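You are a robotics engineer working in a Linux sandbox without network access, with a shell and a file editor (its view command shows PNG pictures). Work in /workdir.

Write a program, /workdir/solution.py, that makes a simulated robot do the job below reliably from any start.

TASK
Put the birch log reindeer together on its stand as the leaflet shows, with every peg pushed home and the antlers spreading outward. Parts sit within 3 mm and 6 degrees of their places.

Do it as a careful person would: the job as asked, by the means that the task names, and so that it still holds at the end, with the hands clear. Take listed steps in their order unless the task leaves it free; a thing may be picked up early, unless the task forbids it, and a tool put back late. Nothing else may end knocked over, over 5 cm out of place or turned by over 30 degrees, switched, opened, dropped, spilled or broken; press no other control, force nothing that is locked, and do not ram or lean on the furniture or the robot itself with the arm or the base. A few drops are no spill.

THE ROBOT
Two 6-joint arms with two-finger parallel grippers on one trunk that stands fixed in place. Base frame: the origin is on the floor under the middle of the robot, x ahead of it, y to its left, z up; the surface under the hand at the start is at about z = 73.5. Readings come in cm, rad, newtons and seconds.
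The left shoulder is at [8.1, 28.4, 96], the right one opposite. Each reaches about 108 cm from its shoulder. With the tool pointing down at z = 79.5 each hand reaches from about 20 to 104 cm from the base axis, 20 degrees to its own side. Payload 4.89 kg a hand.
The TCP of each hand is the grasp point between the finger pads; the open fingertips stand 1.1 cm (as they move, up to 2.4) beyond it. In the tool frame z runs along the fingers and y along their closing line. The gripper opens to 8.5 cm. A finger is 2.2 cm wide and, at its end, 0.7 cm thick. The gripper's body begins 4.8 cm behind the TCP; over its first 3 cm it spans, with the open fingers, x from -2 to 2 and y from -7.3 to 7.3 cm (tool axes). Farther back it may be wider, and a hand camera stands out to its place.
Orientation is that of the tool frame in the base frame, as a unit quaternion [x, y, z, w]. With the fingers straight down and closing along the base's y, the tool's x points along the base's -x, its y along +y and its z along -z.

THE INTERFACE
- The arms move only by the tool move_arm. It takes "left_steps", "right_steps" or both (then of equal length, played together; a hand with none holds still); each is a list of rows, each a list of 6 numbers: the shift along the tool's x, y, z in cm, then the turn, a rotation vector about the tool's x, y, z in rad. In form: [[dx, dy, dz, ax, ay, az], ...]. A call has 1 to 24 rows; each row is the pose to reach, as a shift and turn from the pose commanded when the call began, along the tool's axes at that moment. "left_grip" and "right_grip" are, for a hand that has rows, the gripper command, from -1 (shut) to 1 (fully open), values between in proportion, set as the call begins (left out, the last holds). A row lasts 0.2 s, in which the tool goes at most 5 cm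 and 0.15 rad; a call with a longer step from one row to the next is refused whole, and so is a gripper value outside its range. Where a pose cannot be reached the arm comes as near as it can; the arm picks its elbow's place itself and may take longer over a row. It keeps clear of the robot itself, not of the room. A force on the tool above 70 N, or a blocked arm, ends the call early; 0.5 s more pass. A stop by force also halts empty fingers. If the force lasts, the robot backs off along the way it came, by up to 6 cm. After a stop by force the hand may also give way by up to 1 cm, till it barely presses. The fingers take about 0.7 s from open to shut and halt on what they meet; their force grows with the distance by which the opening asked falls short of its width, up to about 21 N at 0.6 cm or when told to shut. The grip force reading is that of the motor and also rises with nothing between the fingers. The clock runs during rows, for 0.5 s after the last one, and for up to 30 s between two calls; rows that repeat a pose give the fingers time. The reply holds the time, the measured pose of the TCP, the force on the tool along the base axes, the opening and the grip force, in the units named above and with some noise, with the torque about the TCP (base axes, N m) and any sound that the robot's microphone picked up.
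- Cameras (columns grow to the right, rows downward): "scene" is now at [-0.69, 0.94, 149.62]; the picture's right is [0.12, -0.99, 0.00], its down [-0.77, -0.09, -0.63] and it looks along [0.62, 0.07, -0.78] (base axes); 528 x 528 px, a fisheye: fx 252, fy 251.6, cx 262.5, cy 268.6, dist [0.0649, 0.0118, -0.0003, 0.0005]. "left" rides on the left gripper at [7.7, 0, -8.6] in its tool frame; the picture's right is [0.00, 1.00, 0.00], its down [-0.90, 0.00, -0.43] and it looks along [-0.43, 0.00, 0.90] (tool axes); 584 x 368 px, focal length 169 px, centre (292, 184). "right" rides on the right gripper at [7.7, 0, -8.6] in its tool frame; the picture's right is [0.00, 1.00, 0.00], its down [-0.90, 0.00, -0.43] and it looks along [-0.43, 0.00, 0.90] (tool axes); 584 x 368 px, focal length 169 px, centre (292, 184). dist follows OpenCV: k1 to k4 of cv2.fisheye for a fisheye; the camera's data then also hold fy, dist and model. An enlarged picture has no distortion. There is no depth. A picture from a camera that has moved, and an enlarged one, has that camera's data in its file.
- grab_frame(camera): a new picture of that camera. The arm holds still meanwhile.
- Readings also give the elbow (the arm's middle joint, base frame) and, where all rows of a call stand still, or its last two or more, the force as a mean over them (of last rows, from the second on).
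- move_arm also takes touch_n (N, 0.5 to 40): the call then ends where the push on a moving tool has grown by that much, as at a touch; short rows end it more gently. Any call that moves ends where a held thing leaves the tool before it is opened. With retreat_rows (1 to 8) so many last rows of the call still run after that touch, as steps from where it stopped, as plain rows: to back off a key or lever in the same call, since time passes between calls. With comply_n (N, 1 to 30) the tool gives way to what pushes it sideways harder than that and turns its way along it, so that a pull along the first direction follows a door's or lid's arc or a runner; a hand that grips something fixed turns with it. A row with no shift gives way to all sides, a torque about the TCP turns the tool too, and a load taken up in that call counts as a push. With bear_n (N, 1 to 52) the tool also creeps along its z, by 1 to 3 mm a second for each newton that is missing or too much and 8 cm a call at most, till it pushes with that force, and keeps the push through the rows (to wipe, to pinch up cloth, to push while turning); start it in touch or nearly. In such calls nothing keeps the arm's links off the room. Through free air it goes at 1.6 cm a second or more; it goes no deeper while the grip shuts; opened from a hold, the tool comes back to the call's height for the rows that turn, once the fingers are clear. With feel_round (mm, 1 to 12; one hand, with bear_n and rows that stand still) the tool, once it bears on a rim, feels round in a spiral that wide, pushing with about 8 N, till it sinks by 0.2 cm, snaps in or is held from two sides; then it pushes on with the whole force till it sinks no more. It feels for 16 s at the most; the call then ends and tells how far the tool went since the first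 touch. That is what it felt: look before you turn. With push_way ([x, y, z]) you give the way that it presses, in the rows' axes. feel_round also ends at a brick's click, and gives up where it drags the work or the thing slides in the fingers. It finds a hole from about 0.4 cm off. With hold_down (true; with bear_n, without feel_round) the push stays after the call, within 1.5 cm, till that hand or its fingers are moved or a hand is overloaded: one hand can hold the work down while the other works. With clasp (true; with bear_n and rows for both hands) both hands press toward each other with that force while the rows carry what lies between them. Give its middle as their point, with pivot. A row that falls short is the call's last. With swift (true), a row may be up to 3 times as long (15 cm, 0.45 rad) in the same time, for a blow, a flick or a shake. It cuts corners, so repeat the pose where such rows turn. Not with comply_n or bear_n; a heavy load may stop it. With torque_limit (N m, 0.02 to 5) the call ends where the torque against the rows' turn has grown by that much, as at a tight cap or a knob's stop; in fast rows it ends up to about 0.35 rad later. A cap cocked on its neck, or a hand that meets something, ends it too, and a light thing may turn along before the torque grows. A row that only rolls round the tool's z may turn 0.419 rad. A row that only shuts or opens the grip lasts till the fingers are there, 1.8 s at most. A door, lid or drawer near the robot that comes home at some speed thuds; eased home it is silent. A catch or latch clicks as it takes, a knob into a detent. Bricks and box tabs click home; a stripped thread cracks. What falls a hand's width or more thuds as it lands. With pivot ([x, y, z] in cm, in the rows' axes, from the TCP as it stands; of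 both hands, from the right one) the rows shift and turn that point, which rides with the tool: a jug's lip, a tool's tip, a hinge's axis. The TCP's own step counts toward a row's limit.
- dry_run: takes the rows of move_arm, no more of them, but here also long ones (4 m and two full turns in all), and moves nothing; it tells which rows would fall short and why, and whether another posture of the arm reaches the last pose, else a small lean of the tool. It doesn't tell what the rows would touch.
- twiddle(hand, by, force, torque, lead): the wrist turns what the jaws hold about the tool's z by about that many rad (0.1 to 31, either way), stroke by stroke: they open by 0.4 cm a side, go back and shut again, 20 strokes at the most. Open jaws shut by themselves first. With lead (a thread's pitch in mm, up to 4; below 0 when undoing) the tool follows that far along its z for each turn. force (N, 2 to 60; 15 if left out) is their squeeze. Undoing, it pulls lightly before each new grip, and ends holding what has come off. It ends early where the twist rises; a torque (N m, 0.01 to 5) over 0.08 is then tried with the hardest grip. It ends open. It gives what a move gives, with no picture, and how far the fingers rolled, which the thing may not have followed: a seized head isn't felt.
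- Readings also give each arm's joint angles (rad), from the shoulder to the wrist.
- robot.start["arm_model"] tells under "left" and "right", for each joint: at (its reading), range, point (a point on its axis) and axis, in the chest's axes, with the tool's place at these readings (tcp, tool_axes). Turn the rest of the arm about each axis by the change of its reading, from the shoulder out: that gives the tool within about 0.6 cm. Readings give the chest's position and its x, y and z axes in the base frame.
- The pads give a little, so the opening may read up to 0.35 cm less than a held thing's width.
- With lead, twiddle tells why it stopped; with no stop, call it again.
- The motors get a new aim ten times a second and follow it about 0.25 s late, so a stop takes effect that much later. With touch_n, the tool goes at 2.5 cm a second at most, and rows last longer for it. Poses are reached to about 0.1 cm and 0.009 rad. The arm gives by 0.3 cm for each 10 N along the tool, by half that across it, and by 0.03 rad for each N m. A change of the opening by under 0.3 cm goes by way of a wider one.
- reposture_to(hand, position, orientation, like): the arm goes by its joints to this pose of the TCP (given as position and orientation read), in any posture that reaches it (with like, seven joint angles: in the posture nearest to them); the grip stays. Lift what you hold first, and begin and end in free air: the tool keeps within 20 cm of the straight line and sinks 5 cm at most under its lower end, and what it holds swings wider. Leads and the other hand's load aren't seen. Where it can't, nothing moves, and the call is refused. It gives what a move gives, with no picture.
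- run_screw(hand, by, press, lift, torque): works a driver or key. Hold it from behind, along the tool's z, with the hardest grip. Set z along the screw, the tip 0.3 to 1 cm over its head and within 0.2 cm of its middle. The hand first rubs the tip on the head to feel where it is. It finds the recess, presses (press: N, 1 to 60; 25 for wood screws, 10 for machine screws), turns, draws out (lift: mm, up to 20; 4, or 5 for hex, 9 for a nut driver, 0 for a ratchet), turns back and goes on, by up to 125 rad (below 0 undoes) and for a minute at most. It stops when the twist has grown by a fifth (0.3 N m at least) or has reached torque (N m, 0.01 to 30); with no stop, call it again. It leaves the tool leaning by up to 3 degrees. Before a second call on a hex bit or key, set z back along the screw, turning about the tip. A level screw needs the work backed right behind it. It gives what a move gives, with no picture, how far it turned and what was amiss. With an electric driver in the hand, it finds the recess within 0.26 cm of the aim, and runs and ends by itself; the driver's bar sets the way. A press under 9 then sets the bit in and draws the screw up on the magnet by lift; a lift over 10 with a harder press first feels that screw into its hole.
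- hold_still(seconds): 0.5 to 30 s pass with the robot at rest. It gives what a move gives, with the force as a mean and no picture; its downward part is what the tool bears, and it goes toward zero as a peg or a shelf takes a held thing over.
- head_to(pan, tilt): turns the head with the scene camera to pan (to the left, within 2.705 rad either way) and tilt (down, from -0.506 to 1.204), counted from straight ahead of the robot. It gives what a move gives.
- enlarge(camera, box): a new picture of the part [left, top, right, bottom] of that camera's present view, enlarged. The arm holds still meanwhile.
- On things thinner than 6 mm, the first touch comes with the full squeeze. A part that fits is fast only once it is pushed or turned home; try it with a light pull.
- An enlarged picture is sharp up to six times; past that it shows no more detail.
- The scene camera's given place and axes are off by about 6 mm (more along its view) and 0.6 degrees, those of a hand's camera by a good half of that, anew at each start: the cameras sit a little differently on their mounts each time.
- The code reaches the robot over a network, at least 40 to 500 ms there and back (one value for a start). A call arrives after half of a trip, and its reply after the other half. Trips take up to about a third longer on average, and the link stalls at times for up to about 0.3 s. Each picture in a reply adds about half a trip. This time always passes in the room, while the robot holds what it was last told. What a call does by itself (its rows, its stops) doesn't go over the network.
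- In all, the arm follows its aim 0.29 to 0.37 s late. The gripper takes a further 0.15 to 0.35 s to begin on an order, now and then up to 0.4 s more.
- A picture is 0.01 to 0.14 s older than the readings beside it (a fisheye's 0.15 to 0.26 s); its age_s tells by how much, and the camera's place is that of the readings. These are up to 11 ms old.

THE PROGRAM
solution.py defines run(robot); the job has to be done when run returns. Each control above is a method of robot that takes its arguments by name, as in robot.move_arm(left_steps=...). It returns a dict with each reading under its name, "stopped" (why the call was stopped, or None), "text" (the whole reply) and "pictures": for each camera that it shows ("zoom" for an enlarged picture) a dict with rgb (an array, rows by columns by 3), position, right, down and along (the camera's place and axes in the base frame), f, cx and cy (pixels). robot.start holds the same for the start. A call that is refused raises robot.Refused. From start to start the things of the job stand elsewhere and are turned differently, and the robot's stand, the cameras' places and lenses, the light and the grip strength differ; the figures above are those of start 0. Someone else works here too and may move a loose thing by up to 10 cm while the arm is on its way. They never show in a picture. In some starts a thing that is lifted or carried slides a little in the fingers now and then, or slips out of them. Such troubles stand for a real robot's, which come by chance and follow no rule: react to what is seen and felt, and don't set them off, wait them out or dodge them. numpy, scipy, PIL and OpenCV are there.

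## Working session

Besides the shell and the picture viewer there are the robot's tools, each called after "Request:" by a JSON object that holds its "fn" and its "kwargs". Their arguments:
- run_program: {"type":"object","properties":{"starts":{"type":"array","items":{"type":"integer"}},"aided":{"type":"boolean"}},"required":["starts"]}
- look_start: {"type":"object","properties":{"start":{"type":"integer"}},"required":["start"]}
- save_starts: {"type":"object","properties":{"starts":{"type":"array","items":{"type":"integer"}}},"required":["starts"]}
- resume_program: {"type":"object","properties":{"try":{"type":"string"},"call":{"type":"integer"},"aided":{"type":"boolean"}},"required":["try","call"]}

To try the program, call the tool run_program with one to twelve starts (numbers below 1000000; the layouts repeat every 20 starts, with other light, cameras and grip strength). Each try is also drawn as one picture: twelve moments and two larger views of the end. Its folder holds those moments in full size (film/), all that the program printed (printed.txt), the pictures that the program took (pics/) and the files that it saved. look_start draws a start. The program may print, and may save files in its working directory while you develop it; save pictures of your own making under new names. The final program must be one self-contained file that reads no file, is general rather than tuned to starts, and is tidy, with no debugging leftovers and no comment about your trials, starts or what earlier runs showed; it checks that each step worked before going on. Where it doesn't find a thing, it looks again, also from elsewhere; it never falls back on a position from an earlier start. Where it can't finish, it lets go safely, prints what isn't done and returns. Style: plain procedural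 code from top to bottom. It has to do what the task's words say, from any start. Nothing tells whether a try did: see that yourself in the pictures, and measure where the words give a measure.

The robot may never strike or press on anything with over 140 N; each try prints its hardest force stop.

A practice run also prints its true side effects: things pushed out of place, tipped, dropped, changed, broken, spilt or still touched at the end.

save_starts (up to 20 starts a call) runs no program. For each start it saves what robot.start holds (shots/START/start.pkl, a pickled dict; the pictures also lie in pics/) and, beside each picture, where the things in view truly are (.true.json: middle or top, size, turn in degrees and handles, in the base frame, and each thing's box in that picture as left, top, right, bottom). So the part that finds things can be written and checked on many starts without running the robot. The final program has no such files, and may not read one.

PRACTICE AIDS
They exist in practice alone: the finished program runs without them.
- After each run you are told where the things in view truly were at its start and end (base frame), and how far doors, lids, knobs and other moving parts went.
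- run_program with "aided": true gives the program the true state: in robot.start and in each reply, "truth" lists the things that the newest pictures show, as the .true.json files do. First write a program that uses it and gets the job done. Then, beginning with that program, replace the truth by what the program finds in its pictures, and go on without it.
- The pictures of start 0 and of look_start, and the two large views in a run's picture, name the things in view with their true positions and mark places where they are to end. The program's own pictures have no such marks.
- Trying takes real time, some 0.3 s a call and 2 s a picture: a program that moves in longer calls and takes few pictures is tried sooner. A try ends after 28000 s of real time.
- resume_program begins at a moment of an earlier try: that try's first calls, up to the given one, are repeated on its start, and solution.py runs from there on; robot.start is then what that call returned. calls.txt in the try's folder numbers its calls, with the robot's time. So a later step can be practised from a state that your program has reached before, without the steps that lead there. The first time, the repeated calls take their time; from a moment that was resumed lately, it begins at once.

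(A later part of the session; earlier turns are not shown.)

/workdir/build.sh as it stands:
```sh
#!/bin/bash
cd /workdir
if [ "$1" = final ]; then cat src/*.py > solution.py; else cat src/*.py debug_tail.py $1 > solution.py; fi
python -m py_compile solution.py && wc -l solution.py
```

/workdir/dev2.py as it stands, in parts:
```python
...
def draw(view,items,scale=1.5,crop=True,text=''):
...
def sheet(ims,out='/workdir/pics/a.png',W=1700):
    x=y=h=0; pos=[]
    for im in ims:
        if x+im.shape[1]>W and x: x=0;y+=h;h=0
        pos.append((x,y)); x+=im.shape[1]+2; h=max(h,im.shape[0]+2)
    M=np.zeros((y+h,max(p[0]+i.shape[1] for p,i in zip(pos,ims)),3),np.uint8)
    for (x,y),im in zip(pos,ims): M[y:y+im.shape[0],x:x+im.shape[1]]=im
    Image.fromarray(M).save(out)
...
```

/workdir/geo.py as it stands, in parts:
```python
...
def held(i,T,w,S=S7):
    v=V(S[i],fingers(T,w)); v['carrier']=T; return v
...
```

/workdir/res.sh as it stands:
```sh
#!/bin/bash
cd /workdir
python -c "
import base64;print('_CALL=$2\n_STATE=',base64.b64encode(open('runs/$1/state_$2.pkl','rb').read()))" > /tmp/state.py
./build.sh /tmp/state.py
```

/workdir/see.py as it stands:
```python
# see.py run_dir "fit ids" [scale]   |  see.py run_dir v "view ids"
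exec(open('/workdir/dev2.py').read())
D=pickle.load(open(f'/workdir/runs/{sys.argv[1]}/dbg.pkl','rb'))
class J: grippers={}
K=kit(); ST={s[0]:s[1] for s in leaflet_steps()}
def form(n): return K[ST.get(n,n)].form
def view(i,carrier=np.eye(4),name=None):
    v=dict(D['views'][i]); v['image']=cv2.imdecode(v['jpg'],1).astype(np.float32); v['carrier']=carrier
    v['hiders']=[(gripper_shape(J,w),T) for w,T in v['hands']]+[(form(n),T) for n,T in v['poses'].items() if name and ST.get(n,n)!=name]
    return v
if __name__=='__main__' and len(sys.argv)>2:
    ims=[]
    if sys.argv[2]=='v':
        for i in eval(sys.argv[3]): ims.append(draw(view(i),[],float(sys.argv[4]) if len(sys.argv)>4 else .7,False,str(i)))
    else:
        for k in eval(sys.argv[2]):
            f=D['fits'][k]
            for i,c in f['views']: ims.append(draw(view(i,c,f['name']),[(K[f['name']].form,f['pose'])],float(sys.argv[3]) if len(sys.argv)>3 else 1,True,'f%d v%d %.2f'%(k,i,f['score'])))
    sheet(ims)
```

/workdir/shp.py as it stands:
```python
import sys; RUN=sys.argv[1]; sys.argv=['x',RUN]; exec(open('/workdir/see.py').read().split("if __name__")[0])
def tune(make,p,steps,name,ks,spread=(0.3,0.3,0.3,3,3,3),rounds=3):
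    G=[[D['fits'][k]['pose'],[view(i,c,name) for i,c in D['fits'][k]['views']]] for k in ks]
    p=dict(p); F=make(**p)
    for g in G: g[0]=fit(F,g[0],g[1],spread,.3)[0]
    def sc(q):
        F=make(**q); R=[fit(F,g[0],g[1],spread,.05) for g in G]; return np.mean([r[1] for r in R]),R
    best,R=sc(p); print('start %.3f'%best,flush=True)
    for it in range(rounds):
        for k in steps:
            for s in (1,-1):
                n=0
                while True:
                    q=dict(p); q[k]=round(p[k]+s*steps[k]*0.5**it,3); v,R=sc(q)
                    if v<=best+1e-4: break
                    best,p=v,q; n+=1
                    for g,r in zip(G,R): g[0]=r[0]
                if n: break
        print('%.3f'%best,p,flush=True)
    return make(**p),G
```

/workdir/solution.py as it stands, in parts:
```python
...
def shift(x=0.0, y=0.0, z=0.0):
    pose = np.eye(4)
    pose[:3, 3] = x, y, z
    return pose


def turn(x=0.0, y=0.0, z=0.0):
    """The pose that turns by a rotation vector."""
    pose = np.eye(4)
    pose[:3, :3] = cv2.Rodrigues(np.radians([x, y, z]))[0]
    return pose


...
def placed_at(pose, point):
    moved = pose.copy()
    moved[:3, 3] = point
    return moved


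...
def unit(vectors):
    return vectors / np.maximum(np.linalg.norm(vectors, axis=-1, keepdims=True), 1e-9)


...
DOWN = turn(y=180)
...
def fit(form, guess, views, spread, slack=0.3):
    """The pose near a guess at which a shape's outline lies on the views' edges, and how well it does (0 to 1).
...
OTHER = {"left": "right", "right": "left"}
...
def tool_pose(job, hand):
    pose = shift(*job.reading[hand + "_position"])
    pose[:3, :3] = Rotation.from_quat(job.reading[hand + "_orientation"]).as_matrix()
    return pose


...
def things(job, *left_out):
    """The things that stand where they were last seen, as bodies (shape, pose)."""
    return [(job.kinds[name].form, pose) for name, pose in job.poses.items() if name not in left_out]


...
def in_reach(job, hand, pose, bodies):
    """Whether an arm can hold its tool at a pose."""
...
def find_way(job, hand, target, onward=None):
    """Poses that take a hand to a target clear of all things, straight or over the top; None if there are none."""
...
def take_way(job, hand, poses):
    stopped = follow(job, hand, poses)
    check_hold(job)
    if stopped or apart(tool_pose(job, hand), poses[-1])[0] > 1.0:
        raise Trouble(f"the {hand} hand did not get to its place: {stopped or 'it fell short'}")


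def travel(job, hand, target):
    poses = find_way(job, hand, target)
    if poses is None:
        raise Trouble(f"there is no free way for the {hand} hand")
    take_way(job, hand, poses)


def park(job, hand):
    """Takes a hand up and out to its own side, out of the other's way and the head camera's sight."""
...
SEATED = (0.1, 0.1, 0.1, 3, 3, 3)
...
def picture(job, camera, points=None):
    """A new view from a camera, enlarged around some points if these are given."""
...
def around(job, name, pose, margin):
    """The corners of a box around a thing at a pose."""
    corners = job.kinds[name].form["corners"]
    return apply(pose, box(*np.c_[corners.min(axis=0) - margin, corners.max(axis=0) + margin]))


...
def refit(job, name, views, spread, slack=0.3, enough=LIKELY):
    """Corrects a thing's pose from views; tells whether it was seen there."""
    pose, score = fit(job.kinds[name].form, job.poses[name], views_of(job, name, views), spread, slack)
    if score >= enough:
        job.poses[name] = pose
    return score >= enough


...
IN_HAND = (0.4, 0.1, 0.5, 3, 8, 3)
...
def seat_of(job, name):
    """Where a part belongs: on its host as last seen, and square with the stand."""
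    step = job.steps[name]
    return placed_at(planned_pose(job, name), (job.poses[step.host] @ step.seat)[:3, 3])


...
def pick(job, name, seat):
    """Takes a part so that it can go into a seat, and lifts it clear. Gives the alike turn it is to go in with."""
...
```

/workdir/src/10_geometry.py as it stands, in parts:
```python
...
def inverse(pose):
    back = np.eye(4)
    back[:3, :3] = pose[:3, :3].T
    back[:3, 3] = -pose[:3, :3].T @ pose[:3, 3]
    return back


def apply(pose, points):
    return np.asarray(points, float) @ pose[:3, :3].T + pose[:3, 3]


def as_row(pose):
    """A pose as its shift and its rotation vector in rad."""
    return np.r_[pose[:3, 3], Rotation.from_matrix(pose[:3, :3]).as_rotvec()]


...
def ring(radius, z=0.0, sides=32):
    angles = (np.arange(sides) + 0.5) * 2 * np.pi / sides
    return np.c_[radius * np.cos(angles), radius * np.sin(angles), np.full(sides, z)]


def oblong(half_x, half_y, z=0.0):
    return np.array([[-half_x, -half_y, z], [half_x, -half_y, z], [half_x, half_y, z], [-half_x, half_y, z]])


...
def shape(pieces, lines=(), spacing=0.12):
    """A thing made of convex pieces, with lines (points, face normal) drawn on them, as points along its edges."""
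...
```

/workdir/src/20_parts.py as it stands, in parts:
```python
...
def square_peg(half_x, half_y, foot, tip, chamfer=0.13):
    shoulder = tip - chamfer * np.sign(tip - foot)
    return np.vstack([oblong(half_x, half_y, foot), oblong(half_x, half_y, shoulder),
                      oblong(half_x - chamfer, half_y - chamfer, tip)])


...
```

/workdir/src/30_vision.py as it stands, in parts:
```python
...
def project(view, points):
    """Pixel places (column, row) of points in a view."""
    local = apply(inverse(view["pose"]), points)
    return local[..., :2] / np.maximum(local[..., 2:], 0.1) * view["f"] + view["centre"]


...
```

```bash
cd /workdir && ./lg 015_start5 | head -90; head -3 runs/014_start5/calls.txt; grep -n '^30[0-4] ' runs/014_start5/calls.txt
```

```text
 469.0 72 #302 mount head
 469.0 72 #302 pick head
 469.0 72 #302 close_in_on head
 473.6 77 #304 look_down_on right
 478.5 85 #308 fit0 head [0] 0.71 [35.8 -6.24 74.4 -0. -0. 28.12] d [-0. -0.04 -1.65 0. 0. 0.]
 489.5 96 #313 fit1 head [1] 0.73 [35.81 -6.22 74.4 -0. -0. 28.18] d [0.01 0.03 -0. 0. -0. 0.06]
 489.5 97 #313 fit2 head [0, 1] 0.71 [35.82 -6.25 74.42 -0.24 -0.22 28.1] d [0.01 -0. 0.02 -0.18 -0.27 -0.02]
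 495.1 103 #316 fit3 head [2] 0.75 [35.8 -6.2 74.42 -0.24 -0.22 28.02] d [-0.01 0.05 -0. 0. 0. -0.08]
 495.1 103 #316 fit4 head [0, 2] 0.71 [35.8 -6.23 74.46 -0.06 -0.19 28.09] d [-0.02 0.01 0.04 0.16 0.07 -0.01]
 499.9 111 #318 push_home
 506.7 122 #321 watch left
 513.2 136 #326 fit5 head [3, 4] 0.75 [47.58 9.65 92. 0.27 0.38 -89.98] d [-0.04 -0.05 0.06 -0.17 0.37 -0.1]
 513.2 136 #326 fit6 neck [3, 4] 0.71 [47.5 9.27 86.64 0.08 0.02 -91.39] d [-0.01 -0. 0. 0.13 -0.24 -1.2]
 524.5 160 #332 fit7 head [5, 6] 0.76 [47.48 9.77 88.93 0.13 -0.26 -89.96] d [0. 0.01 -0. -0.04 0.17 -0.03]
 524.5 161 #332 fit8 neck [5, 6] 0.88 [47.51 9.27 86.63 0.9 -0. -91.63] d [0.01 0. -0.01 0.5 -0.54 -0.24]
 524.5 161 #332 let_go
 532.8 174 #337 fit9 head [7, 8] 0.75 [47.48 9.78 88.93 -0.28 0.08 -89.96] d [0. -0. -0. -0.16 0.38 -0.03]
 532.8 174 #337 sits head True [-0.03 -0.01 0.02 -0.6 -0.38 -0.] plan [-0.04 -0.01 -0.02 -0.6 -0.38 -0.]
 532.8 174 #337 mount first antler
 532.8 174 #337 pick first antler
 532.8 174 #337 close_in_on first antler
 538.9 179 #339 look_down_on right
 544.3 186 #343 fit10 antler [9] 0.86 [40.55 -25.5 75.6 -0.05 2.98 -0.04] d [-0.04 0.02 -0. -0.05 2.98 0.]
 550.6 194 #348 fit11 antler [10] 0.81 [40.55 -25.53 75.6 -0.05 2.98 -0.02] d [-0.01 -0.03 -0. 0. 0. 0.02]
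 550.6 194 #348 fit12 antler [9, 10] 0.81 [40.6 -25.51 75.46 0.07 3.54 0.24] d [0.04 -0.01 -0.14 0.13 0.56 0.28]
 556.1 200 #351 fit13 antler [11] 0.86 [40.63 -25.51 75.46 0.07 3.54 0.21] d [0.03 -0. -0. -0. 0. -0.03]
 556.1 200 #351 fit14 antler [9, 11] 0.85 [40.59 -25.51 75.46 0.03 3.84 0.2] d [-0. 0. -0. -0.05 0.3 -0.04]
 562.9 214 #354 push_home
 568.4 227 #356 watch left
 574.1 245 #361 fit15 antler [12, 13] 0.70 [47.97 8.25 95.37 0.04 -0.89 -0.32] d [0.07 -0.01 -0.12 0.29 -0.69 0.4]
 574.1 245 #361 fit16 head [12, 13] 0.74 [47.47 9.77 88.91 -0.17 -0.03 -89.96] d [-0.01 -0.01 -0.02 0. -0.14 -0.]
 578.7 256 #365 fit17 antler [14, 15] 0.72 [48.11 8.22 94.53 -0.28 -0.11 -0.07] d [0.04 -0.02 -0.01 0.34 0.29 0.25]
 578.7 257 #365 fit18 head [14, 15] 0.75 [47.49 9.78 88.93 -0.06 0.02 -89.99] d [0.02 0.01 0.02 0.1 -0.04 -0.03]
 591.3 295 #373 fit19 antler [16, 17] 0.76 [48.2 8.21 92.06 0.52 -0.18 0.74] d [-0.03 0.01 0.03 -0.27 -0.05 -0.33]
 591.3 296 #373 fit20 head [16, 17] 0.74 [47.51 9.81 88.94 -0.38 1.1 -89.02] d [0.02 0.02 0. 0.49 0.89 0.97]
 591.3 296 #373 let_go
 600.0 317 #378 fit21 antler [18, 19] 0.79 [48.17 8.22 92.09 -0.51 4.45 1.06] d [-0.04 0.01 0.03 -1.13 4.6 0.28]
 600.0 317 #378 sits first antler True [-0.05 -0.04 -0.12 -0.76 4.82 1.] plan [0.06 0.03 -0.15 -0.76 4.82 1.]
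 600.0 317 #378 mount second antler
 600.0 317 #378 pick second antler
 600.0 317 #378 close_in_on second antler
 605.2 322 #380 look_down_on right
 611.6 331 #384 fit22 antler [20] 0.84 [40.47 -20.49 75.6 3.57 0.11 -179.94] d [-0.12 0.03 -0. 0.07 -2.27 0.07]
 617.2 339 #389 fit23 antler [21] 0.84 [40.47 -20.5 75.6 -3.57 -0.11 179.94] d [-0. -0.01 -0. -0. -0. -0.05]
 617.2 339 #389 fit24 antler [20, 21] 0.84 [40.52 -20.5 75.56 -4.06 -0.08 179.94] d [0.05 -0.01 -0.04 -0.02 -0.31 -0.03]
 622.7 347 #392 fit25 antler [22] 0.88 [40.49 -20.5 75.56 -4.06 -0.08 179.93] d [-0.03 -0.01 -0. 0. -0. -0.01]
 622.7 347 #392 fit26 antler [20, 22] 0.85 [40.55 -20.49 75.53 4.4 0.18 -179.89] d [0.03 0.01 -0.03 0.06 -0.21 0.07]
 629.5 363 #395 push_home
 635.2 380 #397 watch left
 640.4 397 #402 fit27 antler [23, 24] 0.75 [46.96 8.11 95.16 -1.4 0.99 179.29] d [-0.02 -0.14 -0.06 0.72 -0.32 0.58]
 640.4 398 #402 fit28 head [23, 24] 0.80 [47.48 9.78 88.93 -0.17 -0.03 -89.1] d [-0.03 -0.03 -0.01 -0.58 -0.86 -0.08]
 648.9 422 #407 fit29 antler [25, 26] 0.76 [46.89 8.26 93.07 0.27 0.8 -179.59] d [0.01 0.02 0.01 -0.17 0.3 -0.1]
 648.9 423 #407 fit30 head [25, 26] 0.79 [47.52 9.79 88.93 -0.04 -0.02 -89.09] d [0.03 0.02 0. 0.09 -0.07 0.01]
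 654.4 437 #411 fit31 antler [27, 28] 0.75 [46.87 8.21 94.49 0.17 0.26 -179.97] d [0.01 -0.05 -0. 0.35 0.04 0.37]
 654.4 437 #411 fit32 head [27, 28] 0.81 [47.5 9.79 88.93 -0.17 -0.04 -89.16] d [-0.02 -0.01 -0. -0.09 0.06 -0.07]
 662.5 457 #416 fit33 antler [29, 30] 0.78 [46.94 8.33 93.08 -0.68 -0.79 179.73] d [-0.01 0.04 -0.03 -0.3 -0.08 -0.19]
 662.5 458 #416 fit34 head [29, 30] 0.79 [47.51 9.79 88.92 -0.1 -0.12 -89.14] d [0.01 0.01 -0.01 -0.01 -0.09 0.02]
 668.1 473 #420 fit35 antler [31, 32] 0.76 [46.91 8.17 94.43 -0.55 -0.23 179.33] d [0.01 -0.06 0.02 0.38 0.08 0.37]
 668.1 474 #420 fit36 head [31, 32] 0.80 [47.51 9.79 88.92 -0.17 -0.06 -89.23] d [-0.01 -0. -0. -0. 0.08 -0.09]
 679.2 499 #428 fit37 antler [33, 34] 0.77 [46.9 8.3 93.07 1.04 0.93 -179.08] d [-0.02 0.07 0.03 -0.33 -0.07 -0.6]
 679.2 500 #428 fit38 head [33, 34] 0.80 [47.53 9.8 88.93 -0.06 0.04 -89.17] d [0.02 0.01 0.01 0.14 -0. 0.06]
 684.7 513 #432 fit39 antler [35, 36] 0.76 [46.88 8.25 94.49 0.7 0.23 -179.65] d [0.04 -0.07 -0.02 0.42 0.21 0.56]
 684.7 513 #432 fit40 head [35, 36] 0.79 [47.52 9.8 88.93 -0.18 -0.01 -89.26] d [-0.01 -0. 0. -0.12 0.04 -0.09]
 696.3 540 #440 fit41 antler [37, 38] 0.76 [47.01 8.35 93.09 1.27 0.8 -179.35] d [-0.04 0.04 -0.01 -0.26 -0.11 -0.31]
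 696.3 540 #440 fit42 head [37, 38] 0.80 [47.53 9.82 88.92 -0.03 -0.02 -89.26] d [0.01 0.01 -0.01 0.09 -0.1 0.]
 701.9 554 #444 fit43 antler [39, 40] 0.76 [46.96 8.27 94.41 -0.51 -0.67 179.93] d [0.02 -0.02 0.03 0.12 -0. 0.22]
 701.9 555 #444 fit44 head [39, 40] 0.80 [47.53 9.8 88.93 -0.16 -0.01 -89.23] d [-0. -0.02 0.01 -0.08 0.09 0.02]
 710.2 575 #449 fit45 antler [41, 42] 0.78 [46.99 8.25 93.05 1.23 1.16 -179.19] d [-0.01 0.05 -0.01 -0.34 0.05 -0.39]
 710.2 576 #449 fit46 head [41, 42] 0.80 [47.54 9.8 88.92 -0. -0.06 -89.22] d [0.01 -0. -0.01 0.07 -0.13 0.02]
 715.7 592 #453 fit47 antler [43, 44] 0.76 [46.9 8.19 94.51 1.3 0.59 -179.73] d [-0.01 -0.06 -0.01 0.39 -0.06 0.55]
 715.7 593 #453 fit48 head [43, 44] 0.79 [47.52 9.79 88.9 -0.17 -0.11 -89.3] d [-0.01 -0. -0.01 -0.14 0.07 -0.08]
 725.0 619 #459 fit49 antler [45, 46] 0.76 [46.95 8.38 93.08 1.18 1.36 -179.67] d [-0.01 0.07 -0.01 -0.4 -0.18 -0.58]
 725.0 620 #459 fit50 head [45, 46] 0.80 [47.54 9.82 88.93 0.01 -0.05 -89.28] d [0.02 0.03 0.02 0.15 -0.07 0.01]
 729.2 629 #460 !! push_home the second antler does not go in
 729.2 629 #460 end
1 2.2 s move_arm
2 2.6 s dry_run
3 4.9 s move_arm
300:300 465.6 s move_arm
301:301 466.9 s hold_still
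302:302 467.3 s enlarge
303:303 467.9 s enlarge
304:304 469.1 s dry_run
```

```bash
cd /workdir && ./lg 015_start5 "#402" all | grep move | head -8; python see.py 015_start5 "[31,33,34]" 1.5
```

```text
 644.9 404 #403 move right 7 {'touch_n': 3} [45.7 8.27 97.79 1.15 0.34 0.8] F [-0.1, 0.3, -0.2] w 0.63 
 647.6 412 #404 move right 15 {'touch_n': 7.0} [45.72 8.24 97.45 1.15 0.34 0.92] F [-0.4, 0.2, 2.0] w 0.63 STOP stopped in row 9 (right hand): the force on the tool changed by as much as was asked; th
 653.1 431 #408 move right 5 {} [45.71 8.24 98.88 1.15 0.34 0.92] F [0.1, -0.3, 0.2] w 0.63 
 658.6 442 #412 move right 5 {'touch_n': 3} [45.72 8.31 97.76 1.15 -0.23 0.34] F [-0.5, 0.4, 0.2] w 0.63 
 661.2 448 #413 move right 15 {'touch_n': 7.0} [45.74 8.34 97.41 1.15 -0.34 0.46] F [-0.7, 0.2, 1.2] w 0.63 STOP stopped in row 9 (right hand): the force on the tool changed by as much as was asked; t
 666.8 467 #417 move right 5 {} [45.73 8.22 98.81 1.15 0.11 0.34] F [-0.4, 0.9, -0.3] w 0.63 
 672.1 478 #421 move right 4 {'touch_n': 3} [45.75 8.36 97.82 1.26 0.11 1.37] F [0.5, -0.5, 0.1] w 0.63 
 673.2 480 #422 move right 1 {'touch_n': 3} [45.63 8.23 97.75 1.26 -0.46 0.92] F [-0.8, 1.0, 0.4] w 0.63 
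```

View /workdir/pics/a.png

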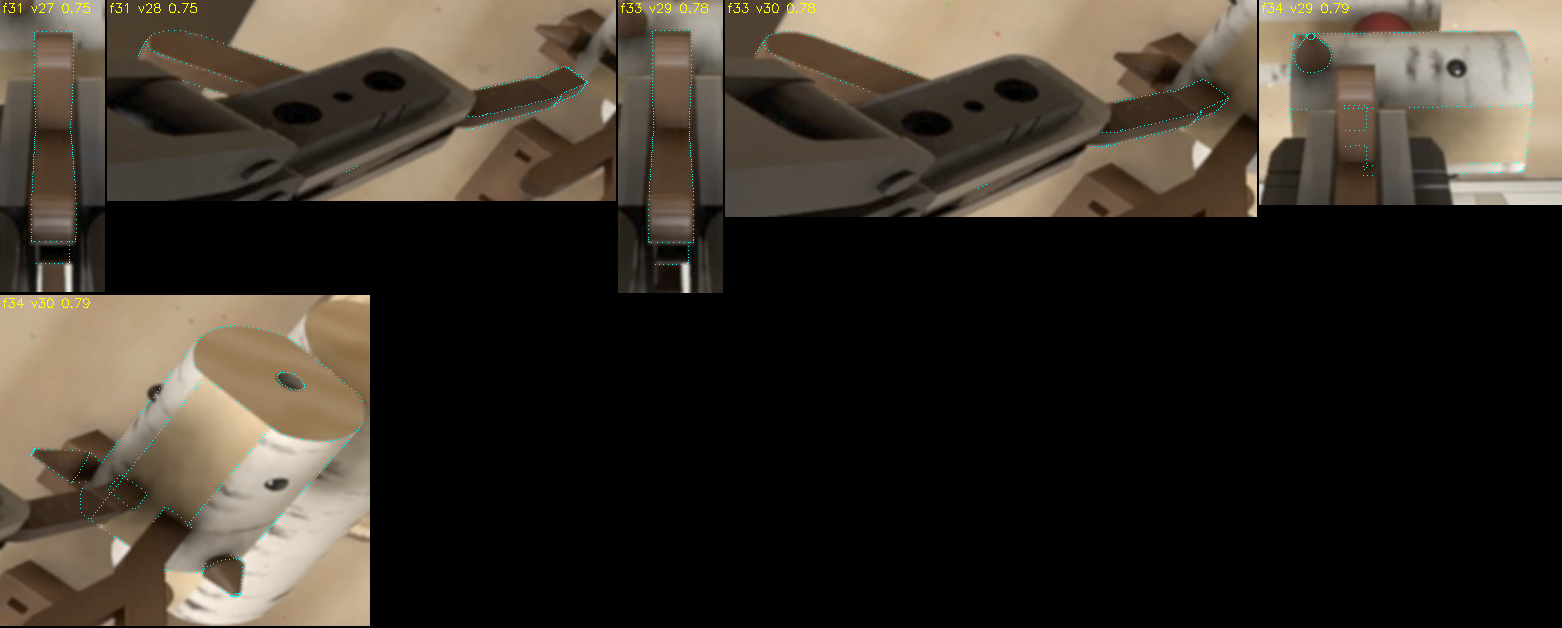

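```bash
cd /workdir && cat > t8.py <<'EOF'
exec(open('shp.py').read())
ims=[]
def crop(v,items,P,r=1.6,out=420):
    uv=project(v,P); s=v['f']/apply(inverse(v['pose']),P)[2]; sc=out/(2*r*s)
    w=dict(v,image=cv2.getRectSubPix(v['image'],(int(2*r*s),)*2,tuple(uv))*1.6,centre=v['centre']-uv+(int(2*r*s)-1)/2,size=np.array([int(2*r*s)]*2))
    return draw(w,items,sc,False)
if __name__=='__main__':
  for k in (17,31,33,41):
    f=D['fits'][k]; h=D['fits'][k+1]; i,c=f['views'][1]; v=view(i,np.eye(4),'antler'); v['hiders']=v['hiders'][:2]; T=c@f['pose']
    P=apply(T,[0,0,-.8]); ims+=[crop(v,[],P),crop(v,[(K['antler'].form,T),(K['head'].form,h['pose'])],P)]
  sheet(ims)
EOF
python t8.py 015_start5
```

```text
(no output)
```

View /workdir/pics/a.png

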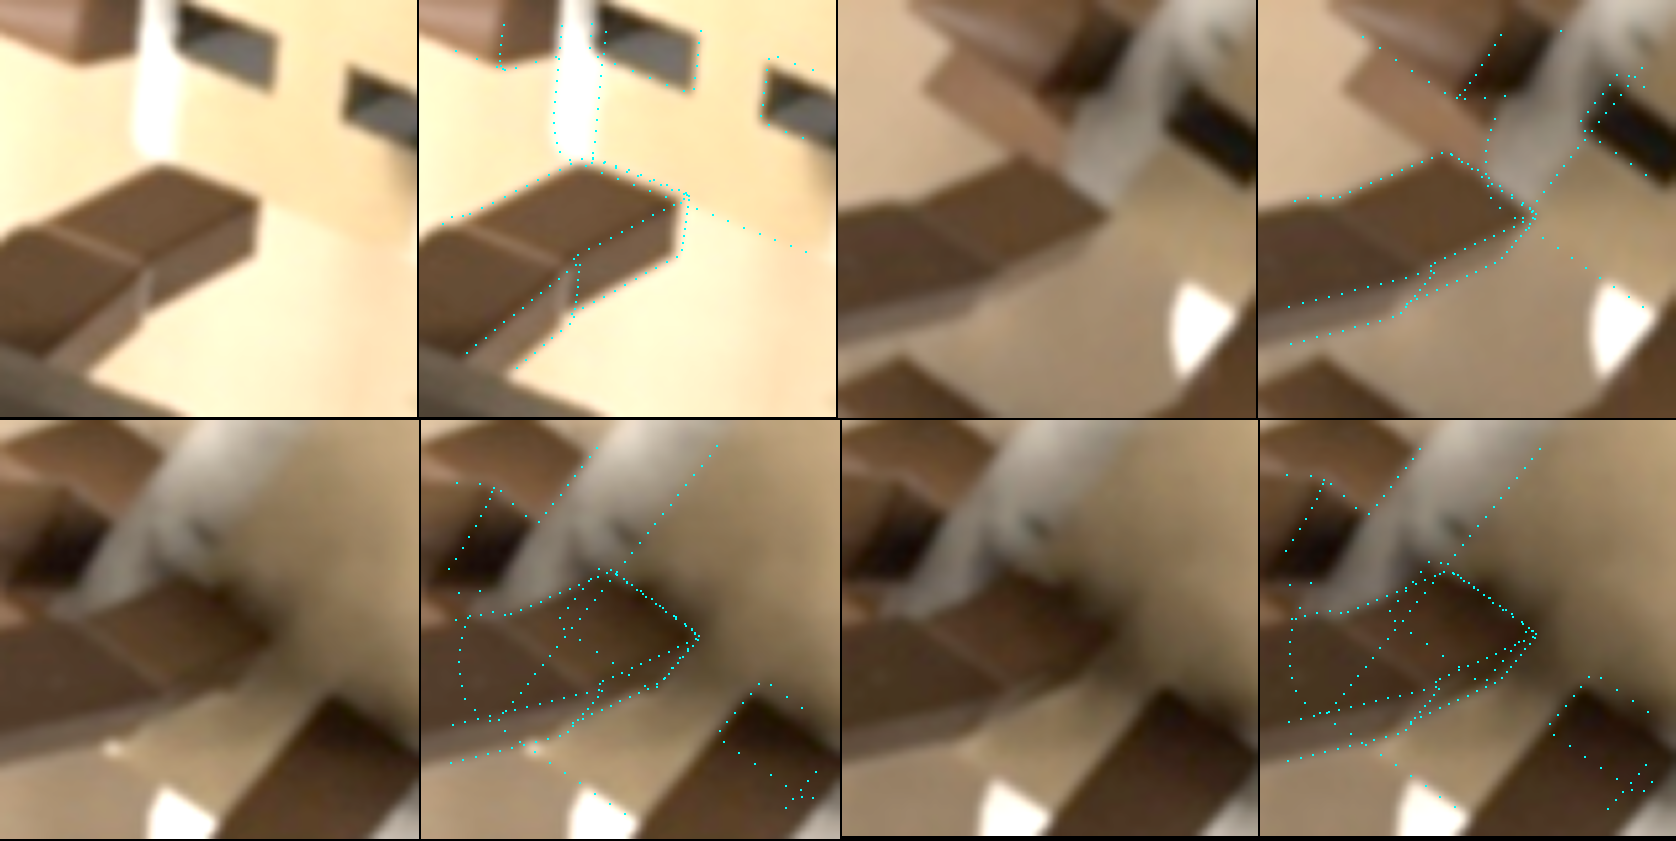

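```bash
cd /workdir && cat > /tmp/x.py <<'EOF'

def orbit(job,hand,name,P,pts,n=7):
    side=1 if hand=="left" else -1; out=[]
    for a in range(0,360,36):
        for o,d,t in ((13,2,0),(0,8,0)) if a%72==0 else ((17,0,0),):
            for ac in (1,-1):
                pose=shift(*P)@turn(z=a)@DOWN@inverse(shift(0,ac*o,d))
                if o and (side*unit(pose[:2,3]-P[:2])[1]<-.3): continue
                if not o and job.held: continue
                if not in_reach(job,hand,pose,things(job)): continue
                w=find_way(job,hand,pose)
                if w:
                    take_way(job,hand,w); out.append(picture(job,hand,pts)); break
    return out
def assemble(job):
    park(job,"right")
    P=job.poses["head"]; vs=orbit(job,"left","head",apply(P,[0,0,2.5]),around(job,"head",P,.3)); refit(job,"head",vs,SEATED); park(job,"left")
    for name,hand in (("first antler","right"),("nose","left")):
        if name=="nose": park(job,"right"); job.held=None
        pick(job,name,seat_of(job,name))
        o=OTHER[hand]
        travel(job,hand,placed_at(tool_pose(job,hand),[38,-8 if hand=="right" else 22,92]))
        T=tool_pose(job,hand)@job.held.pose; pts=around(job,name,T,.4)
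        vs=[picture(job,hand,pts)]+orbit(job,o,name,apply(T,job.kinds[name].middle),pts)
        fit(job.kinds[name].form,job.held.pose,[dict(v,carrier=vs[0]["tool"]) for v in vs],IN_HAND)
        park(job,o)
EOF
./res.sh 015_start5 337; cat /tmp/x.py >> solution.py
```

```text
1503 solution.py
```

Request:
{"fn": "resume_program", "kwargs": {"try": "015_start5", "call": 337}}

```text
start 5: the program ran to its end; ended at 786 s after 150 calls; force stops 0; side effects: deer antler1 is still touched; deer nose is still touched; picture: runs/016_start5/film.png
truly, at the start (base frame, cm): birch leg middle [54.5, -12.5, 79.0], turned -90.0 degrees; birch leg middle [54.5, -17.5, 79.0], turned -90.0 degrees; birch leg middle [54.5, -22.5, 79.0], turned -90.0 degrees; birch leg middle [54.5, -27.5, 79.0], turned -90.0 degrees; birch log body middle [52.0, 24.9, 77.4], turned -14.0 degrees; reindeer neck middle [43.9, -8.3, 76.6], turned 91.0 degrees; birch log head middle [35.8, -6.2, 76.0], turned 28.0 degrees; antler middle [38.4, -20.5, 78.3], turned 90.0 degrees; antler middle [42.7, -25.5, 78.3], turned -90.0 degrees; reindeer nose middle [40.6, 36.2, 76.7], turned 90.0 degrees; leaflet middle [72.9, 5.0, 87.7], turned -90.0 degrees; oval log stand middle [47.6, 5.0, 75.4], turned -90.0 degrees; reindeer project board middle [54.3, 5.0, 75.6], turned -90.0 degrees; big lime striped ribbon spool middle [84.8, -54.0, 76.8], turned -90.0 degrees
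truly, at the end (base frame, cm): birch leg middle [48.7, 9.0, 79.4], turned -92.0 degrees; birch leg middle [49.0, 0.7, 79.5], turned -95.0 degrees; birch leg middle [46.3, 9.3, 79.4], turned -78.0 degrees; birch leg middle [46.7, 0.4, 79.6], turned -89.0 degrees; birch log body middle [47.4, 3.4, 85.9], turned -74.0 degrees; reindeer neck middle [46.4, 7.6, 88.8], turned 105.0 degrees; birch log head middle [46.5, 7.8, 91.6], turned -75.0 degrees; antler middle [38.4, -20.5, 78.3], turned 90.0 degrees; antler middle [46.9, -34.9, 107.6], turned -90.0 degrees; reindeer nose middle [47.2, 44.8, 107.5], turned 118.0 degrees
Not done: first antler, second antler, nose.
```

```bash
cd /workdir && ./lg 016_start5 | head -40
```

```text
 611.3 182 #396 fit0 head [0, 1, 2, 3, 4, 5, 6, 7, 8, 9, 10, 11, 12, 13] 0.70 [47.48 9.78 88.98 -0.17 -0.1 -89.81] d [-0.01 0. 0.05 -0.04 -0.19 0.15]
 620.0 189 #398 pick first antler
 620.0 189 #398 close_in_on first antler
 620.0 190 #398 look_down_on right
 624.4 195 #402 fit1 antler [14] 0.82 [40.52 -25.52 75.6 0.01 2.73 0.05] d [-0.07 0. -0. 0.01 2.73 0.1]
 630.8 203 #407 fit2 antler [15] 0.83 [40.54 -25.5 75.6 0.01 2.73 -0.01] d [0.01 0.02 -0. 0. 0. -0.06]
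 630.8 203 #407 fit3 antler [14, 15] 0.81 [40.53 -25.51 75.51 -0.05 3.86 -0.08] d [0.01 0.01 -0.09 -0.06 1.13 -0.13]
 636.3 209 #410 fit4 antler [16] 0.83 [40.55 -25.52 75.51 -0.04 3.86 -0.14] d [0.01 -0.01 -0. 0. 0. -0.07]
 636.3 209 #410 fit5 antler [14, 16] 0.85 [40.54 -25.51 75.49 0.11 3.92 0.14] d [0.01 -0. -0.02 0.17 0.05 0.21]
 680.5 304 #435 fit6 antler [17, 18, 19, 20, 21] 0.67 [36.55 -7.95 87.81 -0.34 3.49 -0.16] d [0.03 0.01 -0.21 0.22 -0.22 0.25]
 695.4 332 #440 pick nose
 695.4 332 #440 close_in_on nose
 695.4 332 #440 look_down_on left
 699.7 341 #444 fit7 nose [22] 0.90 [40.56 36.11 76.78 -68.96 -69.98 -68.52] d [-0.08 0.05 -0. -0.39 -0.03 0.86]
 708.6 359 #449 fit8 nose [23] 0.82 [40.59 36.1 76.78 -68.99 -69.96 -68.56] d [0.03 -0.01 0. 0. -0. -0.05]
 708.6 360 #449 fit9 nose [22, 23] 0.84 [40.57 36.11 76.78 -68.43 -70.42 -68.41] d [0.01 -0. -0. 0.03 -0.31 0.49]
 714.0 369 #452 fit10 nose [24] 0.86 [40.57 36.14 76.78 -68.44 -70.41 -68.42] d [-0. 0.03 0. 0. 0. -0.01]
 714.0 369 #452 fit11 nose [22, 24] 0.88 [40.58 36.11 76.76 -68.56 -71.12 -67.71] d [0.01 0.01 -0.02 -0.67 0.01 0.49]
 775.6 518 #482 fit12 nose [25, 26, 27, 28, 29, 30] 0.72 [37.94 20.73 90.53 -70.54 -71.88 -68.03] d [-0.04 -0.05 -0.01 0. -1.57 1.12]
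 785.7 540 #486 end
```

View /workdir/runs/016_start5/film.png

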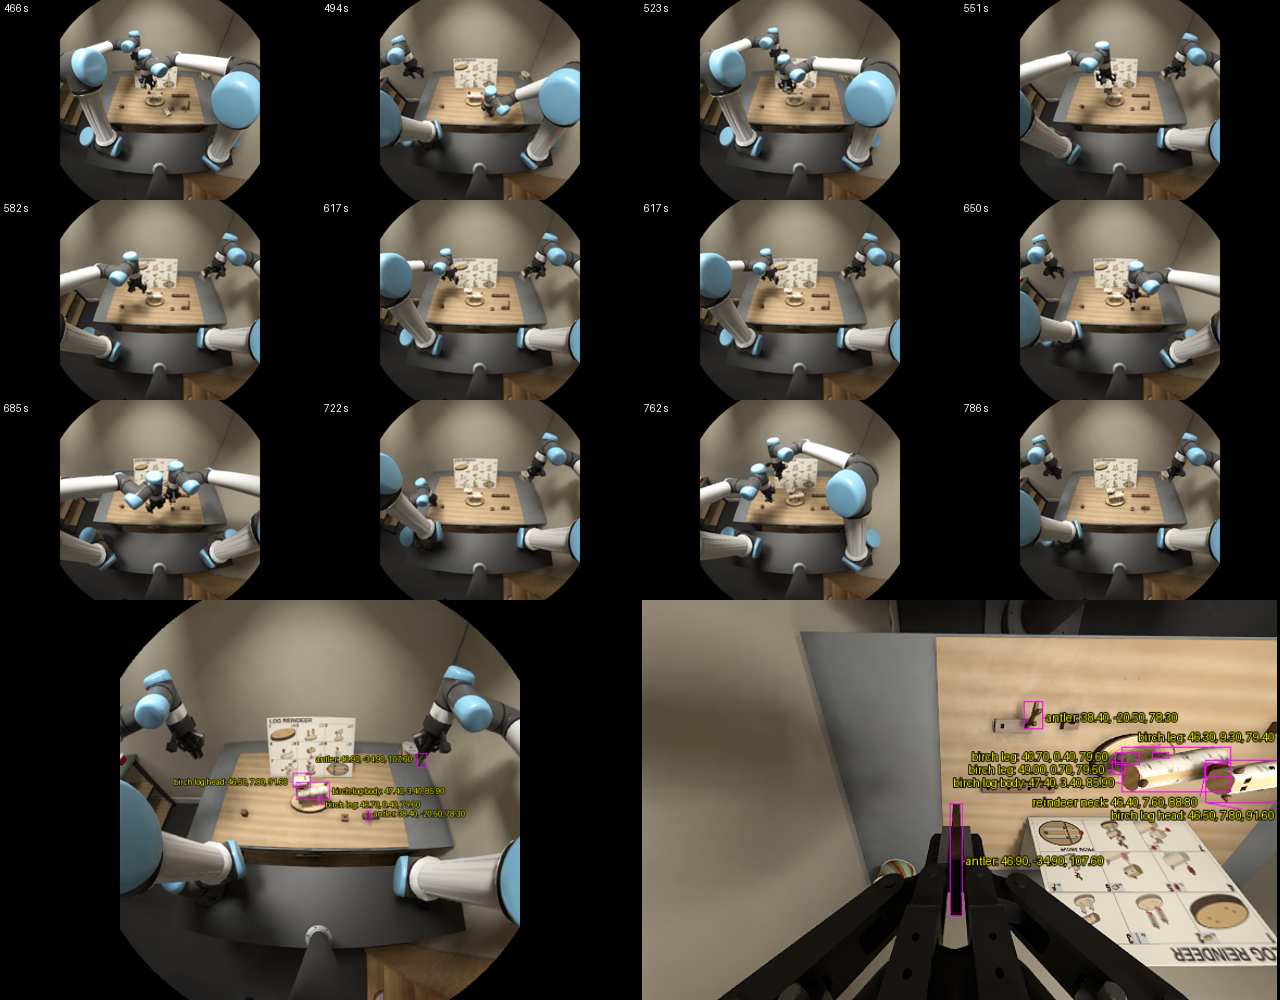

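```bash
cd /workdir && python see.py 016_start5 "[6,12]" 1.15; ./lg 016_start5 "#452" all | grep move | cut -c1-150
```

```text
 716.4 373 #453 move left 1 {'left_grip': -1.0} [40.5 37.41 78.27 -0.13 -0.63 -88.54] F [-0.5, 0.8, -0.5] w 1.77 
 719.1 378 #454 move left 9 {'touch_n': 10} [40.5 40.2 78.28 -0.13 -0.63 -88.54] F [-0.3, -0.6, 0.3] w 1.77 
 720.9 381 #455 move left 3 {'touch_n': 10} [40.5 40.2 80.23 -0.13 -0.63 -88.54] F [-0.8, -0.8, -0.3] w 1.77 
 724.8 391 #457 move left 12 {} [37.9 22.07 92.03 -0.13 -0.76 -88.54] F [-0.2, -0.1, -0.4] w 1.77 
 731.3 408 #461 move right 16 {} [37.87 8.31 92.35 0.11 -0.34 -0.11] F [0.4, -0.7, -0.1] w 0.59 
 739.0 427 #465 move right 20 {} [50.25 17.54 92.45 -0.12 0.12 72.18] F [0.4, -0.7, 1.2] w 0.59 
 748.1 452 #469 move right 18 {} [38.02 4.24 90.48 -0. 0. 179.66] F [0.0, 0.7, -1.0] w 0.59 
 756.5 473 #473 move right 20 {} [44.69 9.23 99.47 -0. -0.12 52.31] F [-0.1, 0.4, 0.1] w 0.59 
 761.4 484 #474 move right 20 {} [54.15 16.24 99.58 -0.27 -0.27 -107.5] F [-0.5, 0.0, -0.3] w 0.59 
 762.9 488 #475 move right 3 {} [54.14 16.22 90.55 -0.27 -0.27 -107.25] F [0.5, -0.2, -0.3] w 0.59 
 771.9 508 #479 move right 20 {} [27.79 7.71 111.48 0.23 -0.35 -36.62] F [0.5, -0.2, -0.4] w 0.59 
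 774.2 513 #480 move right 7 {} [27.89 7.77 90.46 0.35 0. -36.62] F [0.6, -1.0, -0.6] w 0.59 
 781.9 531 #484 move right 17 {} [46.07 -34.96 109. -0. -0.11 0.23] F [-0.5, -0.2, -0.6] w 0.59 
 785.7 540 #486 move left 12 {} [45.97 44.85 109.03 0. 0.23 -0.46] F [0.0, -0.1, 0.0] w 1.77 
```

View /workdir/pics/a.png

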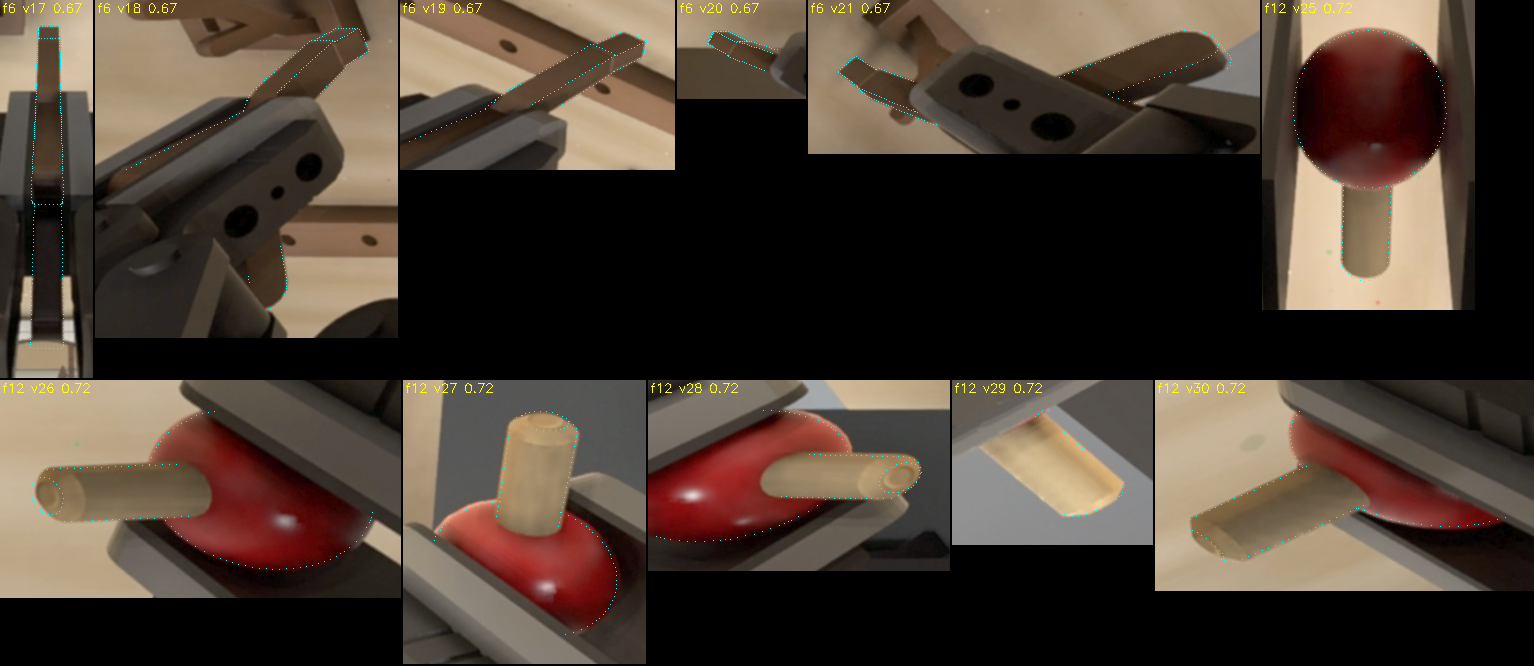

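```bash
cd /workdir && cat > t9.py <<'EOF'
exec(open('t8.py').read().split("if __name__")[0])
def make(px,py,pl,pc,sx,sz,ty,r,fx,fz,cx,cz,ax,az,bx,bz,dx,dz,ex):
    def tine(*ends): return np.array([[x + a, y, z + b] for x, z in ends for a, b, _ in ring(r, sides=12) for y in (-ty, ty)])
    fork, crown = (fx,fz), (cx,cz)
    stem = np.vstack([oblong(sx, ty, sz), tine(fork)])
    return shape([square_peg(px, py, sz, -pl,pc), stem, tine(fork, crown), tine((ex, 2.3), (ax,az)), tine(crown, (bx,bz)), tine(crown, (dx,dz))], spacing=0.08)
p=dict(px=.35,py=.3,pl=.9,pc=.03,sx=.4,sz=.08,ty=.3,r=.39,fx=.375,fz=1.75,cx=1.875,cz=3.5,ax=.465,az=4.65,bx=2.575,bz=6.15,dx=3.98,dz=4.25,ex=.68)
D2=pickle.load(open('runs/015_start5/dbg.pkl','rb')); n=len(D['views']); D['views']+=D2['views']; m=len(D['fits'])
D['fits']+=[dict(f,views=[(i+n,c) for i,c in f['views']]) for f in D2['fits']]
F,G=tune(make,p,{k:(.03 if k in 'px py pc sx ty r'.split() else .06) for k in p},'antler',[6,3,m+17,m+21,m+24,m+31],rounds=3)
for g in G: print(as_row(g[1][0]['carrier']@g[0]))
ims=[]
for g in (G[0],G[2],G[5]):
    T=g[1][0]['carrier']@g[0]
    for v in g[1][(g is not G[0]):]: ims.append(crop(dict(v,carrier=np.eye(4)),[(F,T)],apply(T,[0,0,-.3]),1.2,340))
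for g in (G[1],G[3],G[4]):
    for v in g[1]: ims.append(draw(v,[(F,g[0])],1.4))
sheet(ims)
EOF
time python t9.py 016_start5
```

```text
start 0.768
0.783 {'px': 0.35, 'py': 0.24, 'pl': 0.78, 'pc': 0.03, 'sx': 0.4, 'sz': 0.2, 'ty': 0.3, 'r': 0.39, 'fx': 0.375, 'fz': 1.75, 'cx': 1.875, 'cz': 3.5, 'ax': 0.465, 'az': 4.65, 'bx': 2.575, 'bz': 6.15, 'dx': 3.98, 'dz': 4.25, 'ex': 0.68}
0.795 {'px': 0.35, 'py': 0.255, 'pl': 0.78, 'pc': 0.03, 'sx': 0.4, 'sz': 0.2, 'ty': 0.285, 'r': 0.39, 'fx': 0.375, 'fz': 1.75, 'cx': 1.875, 'cz': 3.5, 'ax': 0.495, 'az': 4.65, 'bx': 2.605, 'bz': 6.15, 'dx': 3.98, 'dz': 4.28, 'ex': 0.65}
0.805 {'px': 0.35, 'py': 0.271, 'pl': 0.735, 'pc': 0.022, 'sx': 0.4, 'sz': 0.185, 'ty': 0.285, 'r': 0.398, 'fx': 0.375, 'fz': 1.75, 'cx': 1.89, 'cz': 3.5, 'ax': 0.51, 'az': 4.65, 'bx': 2.605, 'bz': 6.15, 'dx': 3.98, 'dz': 4.28, 'ex': 0.65}
[36.551 -7.945 87.684 -0.004  0.043  0.   ]
[ 40.499 -25.508  75.591  -0.001   0.049  -0.001]
[48.149  8.248 94.472  0.003 -0.013  0.009]
[48.169  8.219 92.051 -0.008  0.071  0.017]
[ 40.511 -20.487  75.631  -0.072  -0.005   3.141]
[46.898  8.322 94.464 -0.     0.035 -3.135]
real	3m1.200s
user	2m41.502s
sys	0m0.477s
```

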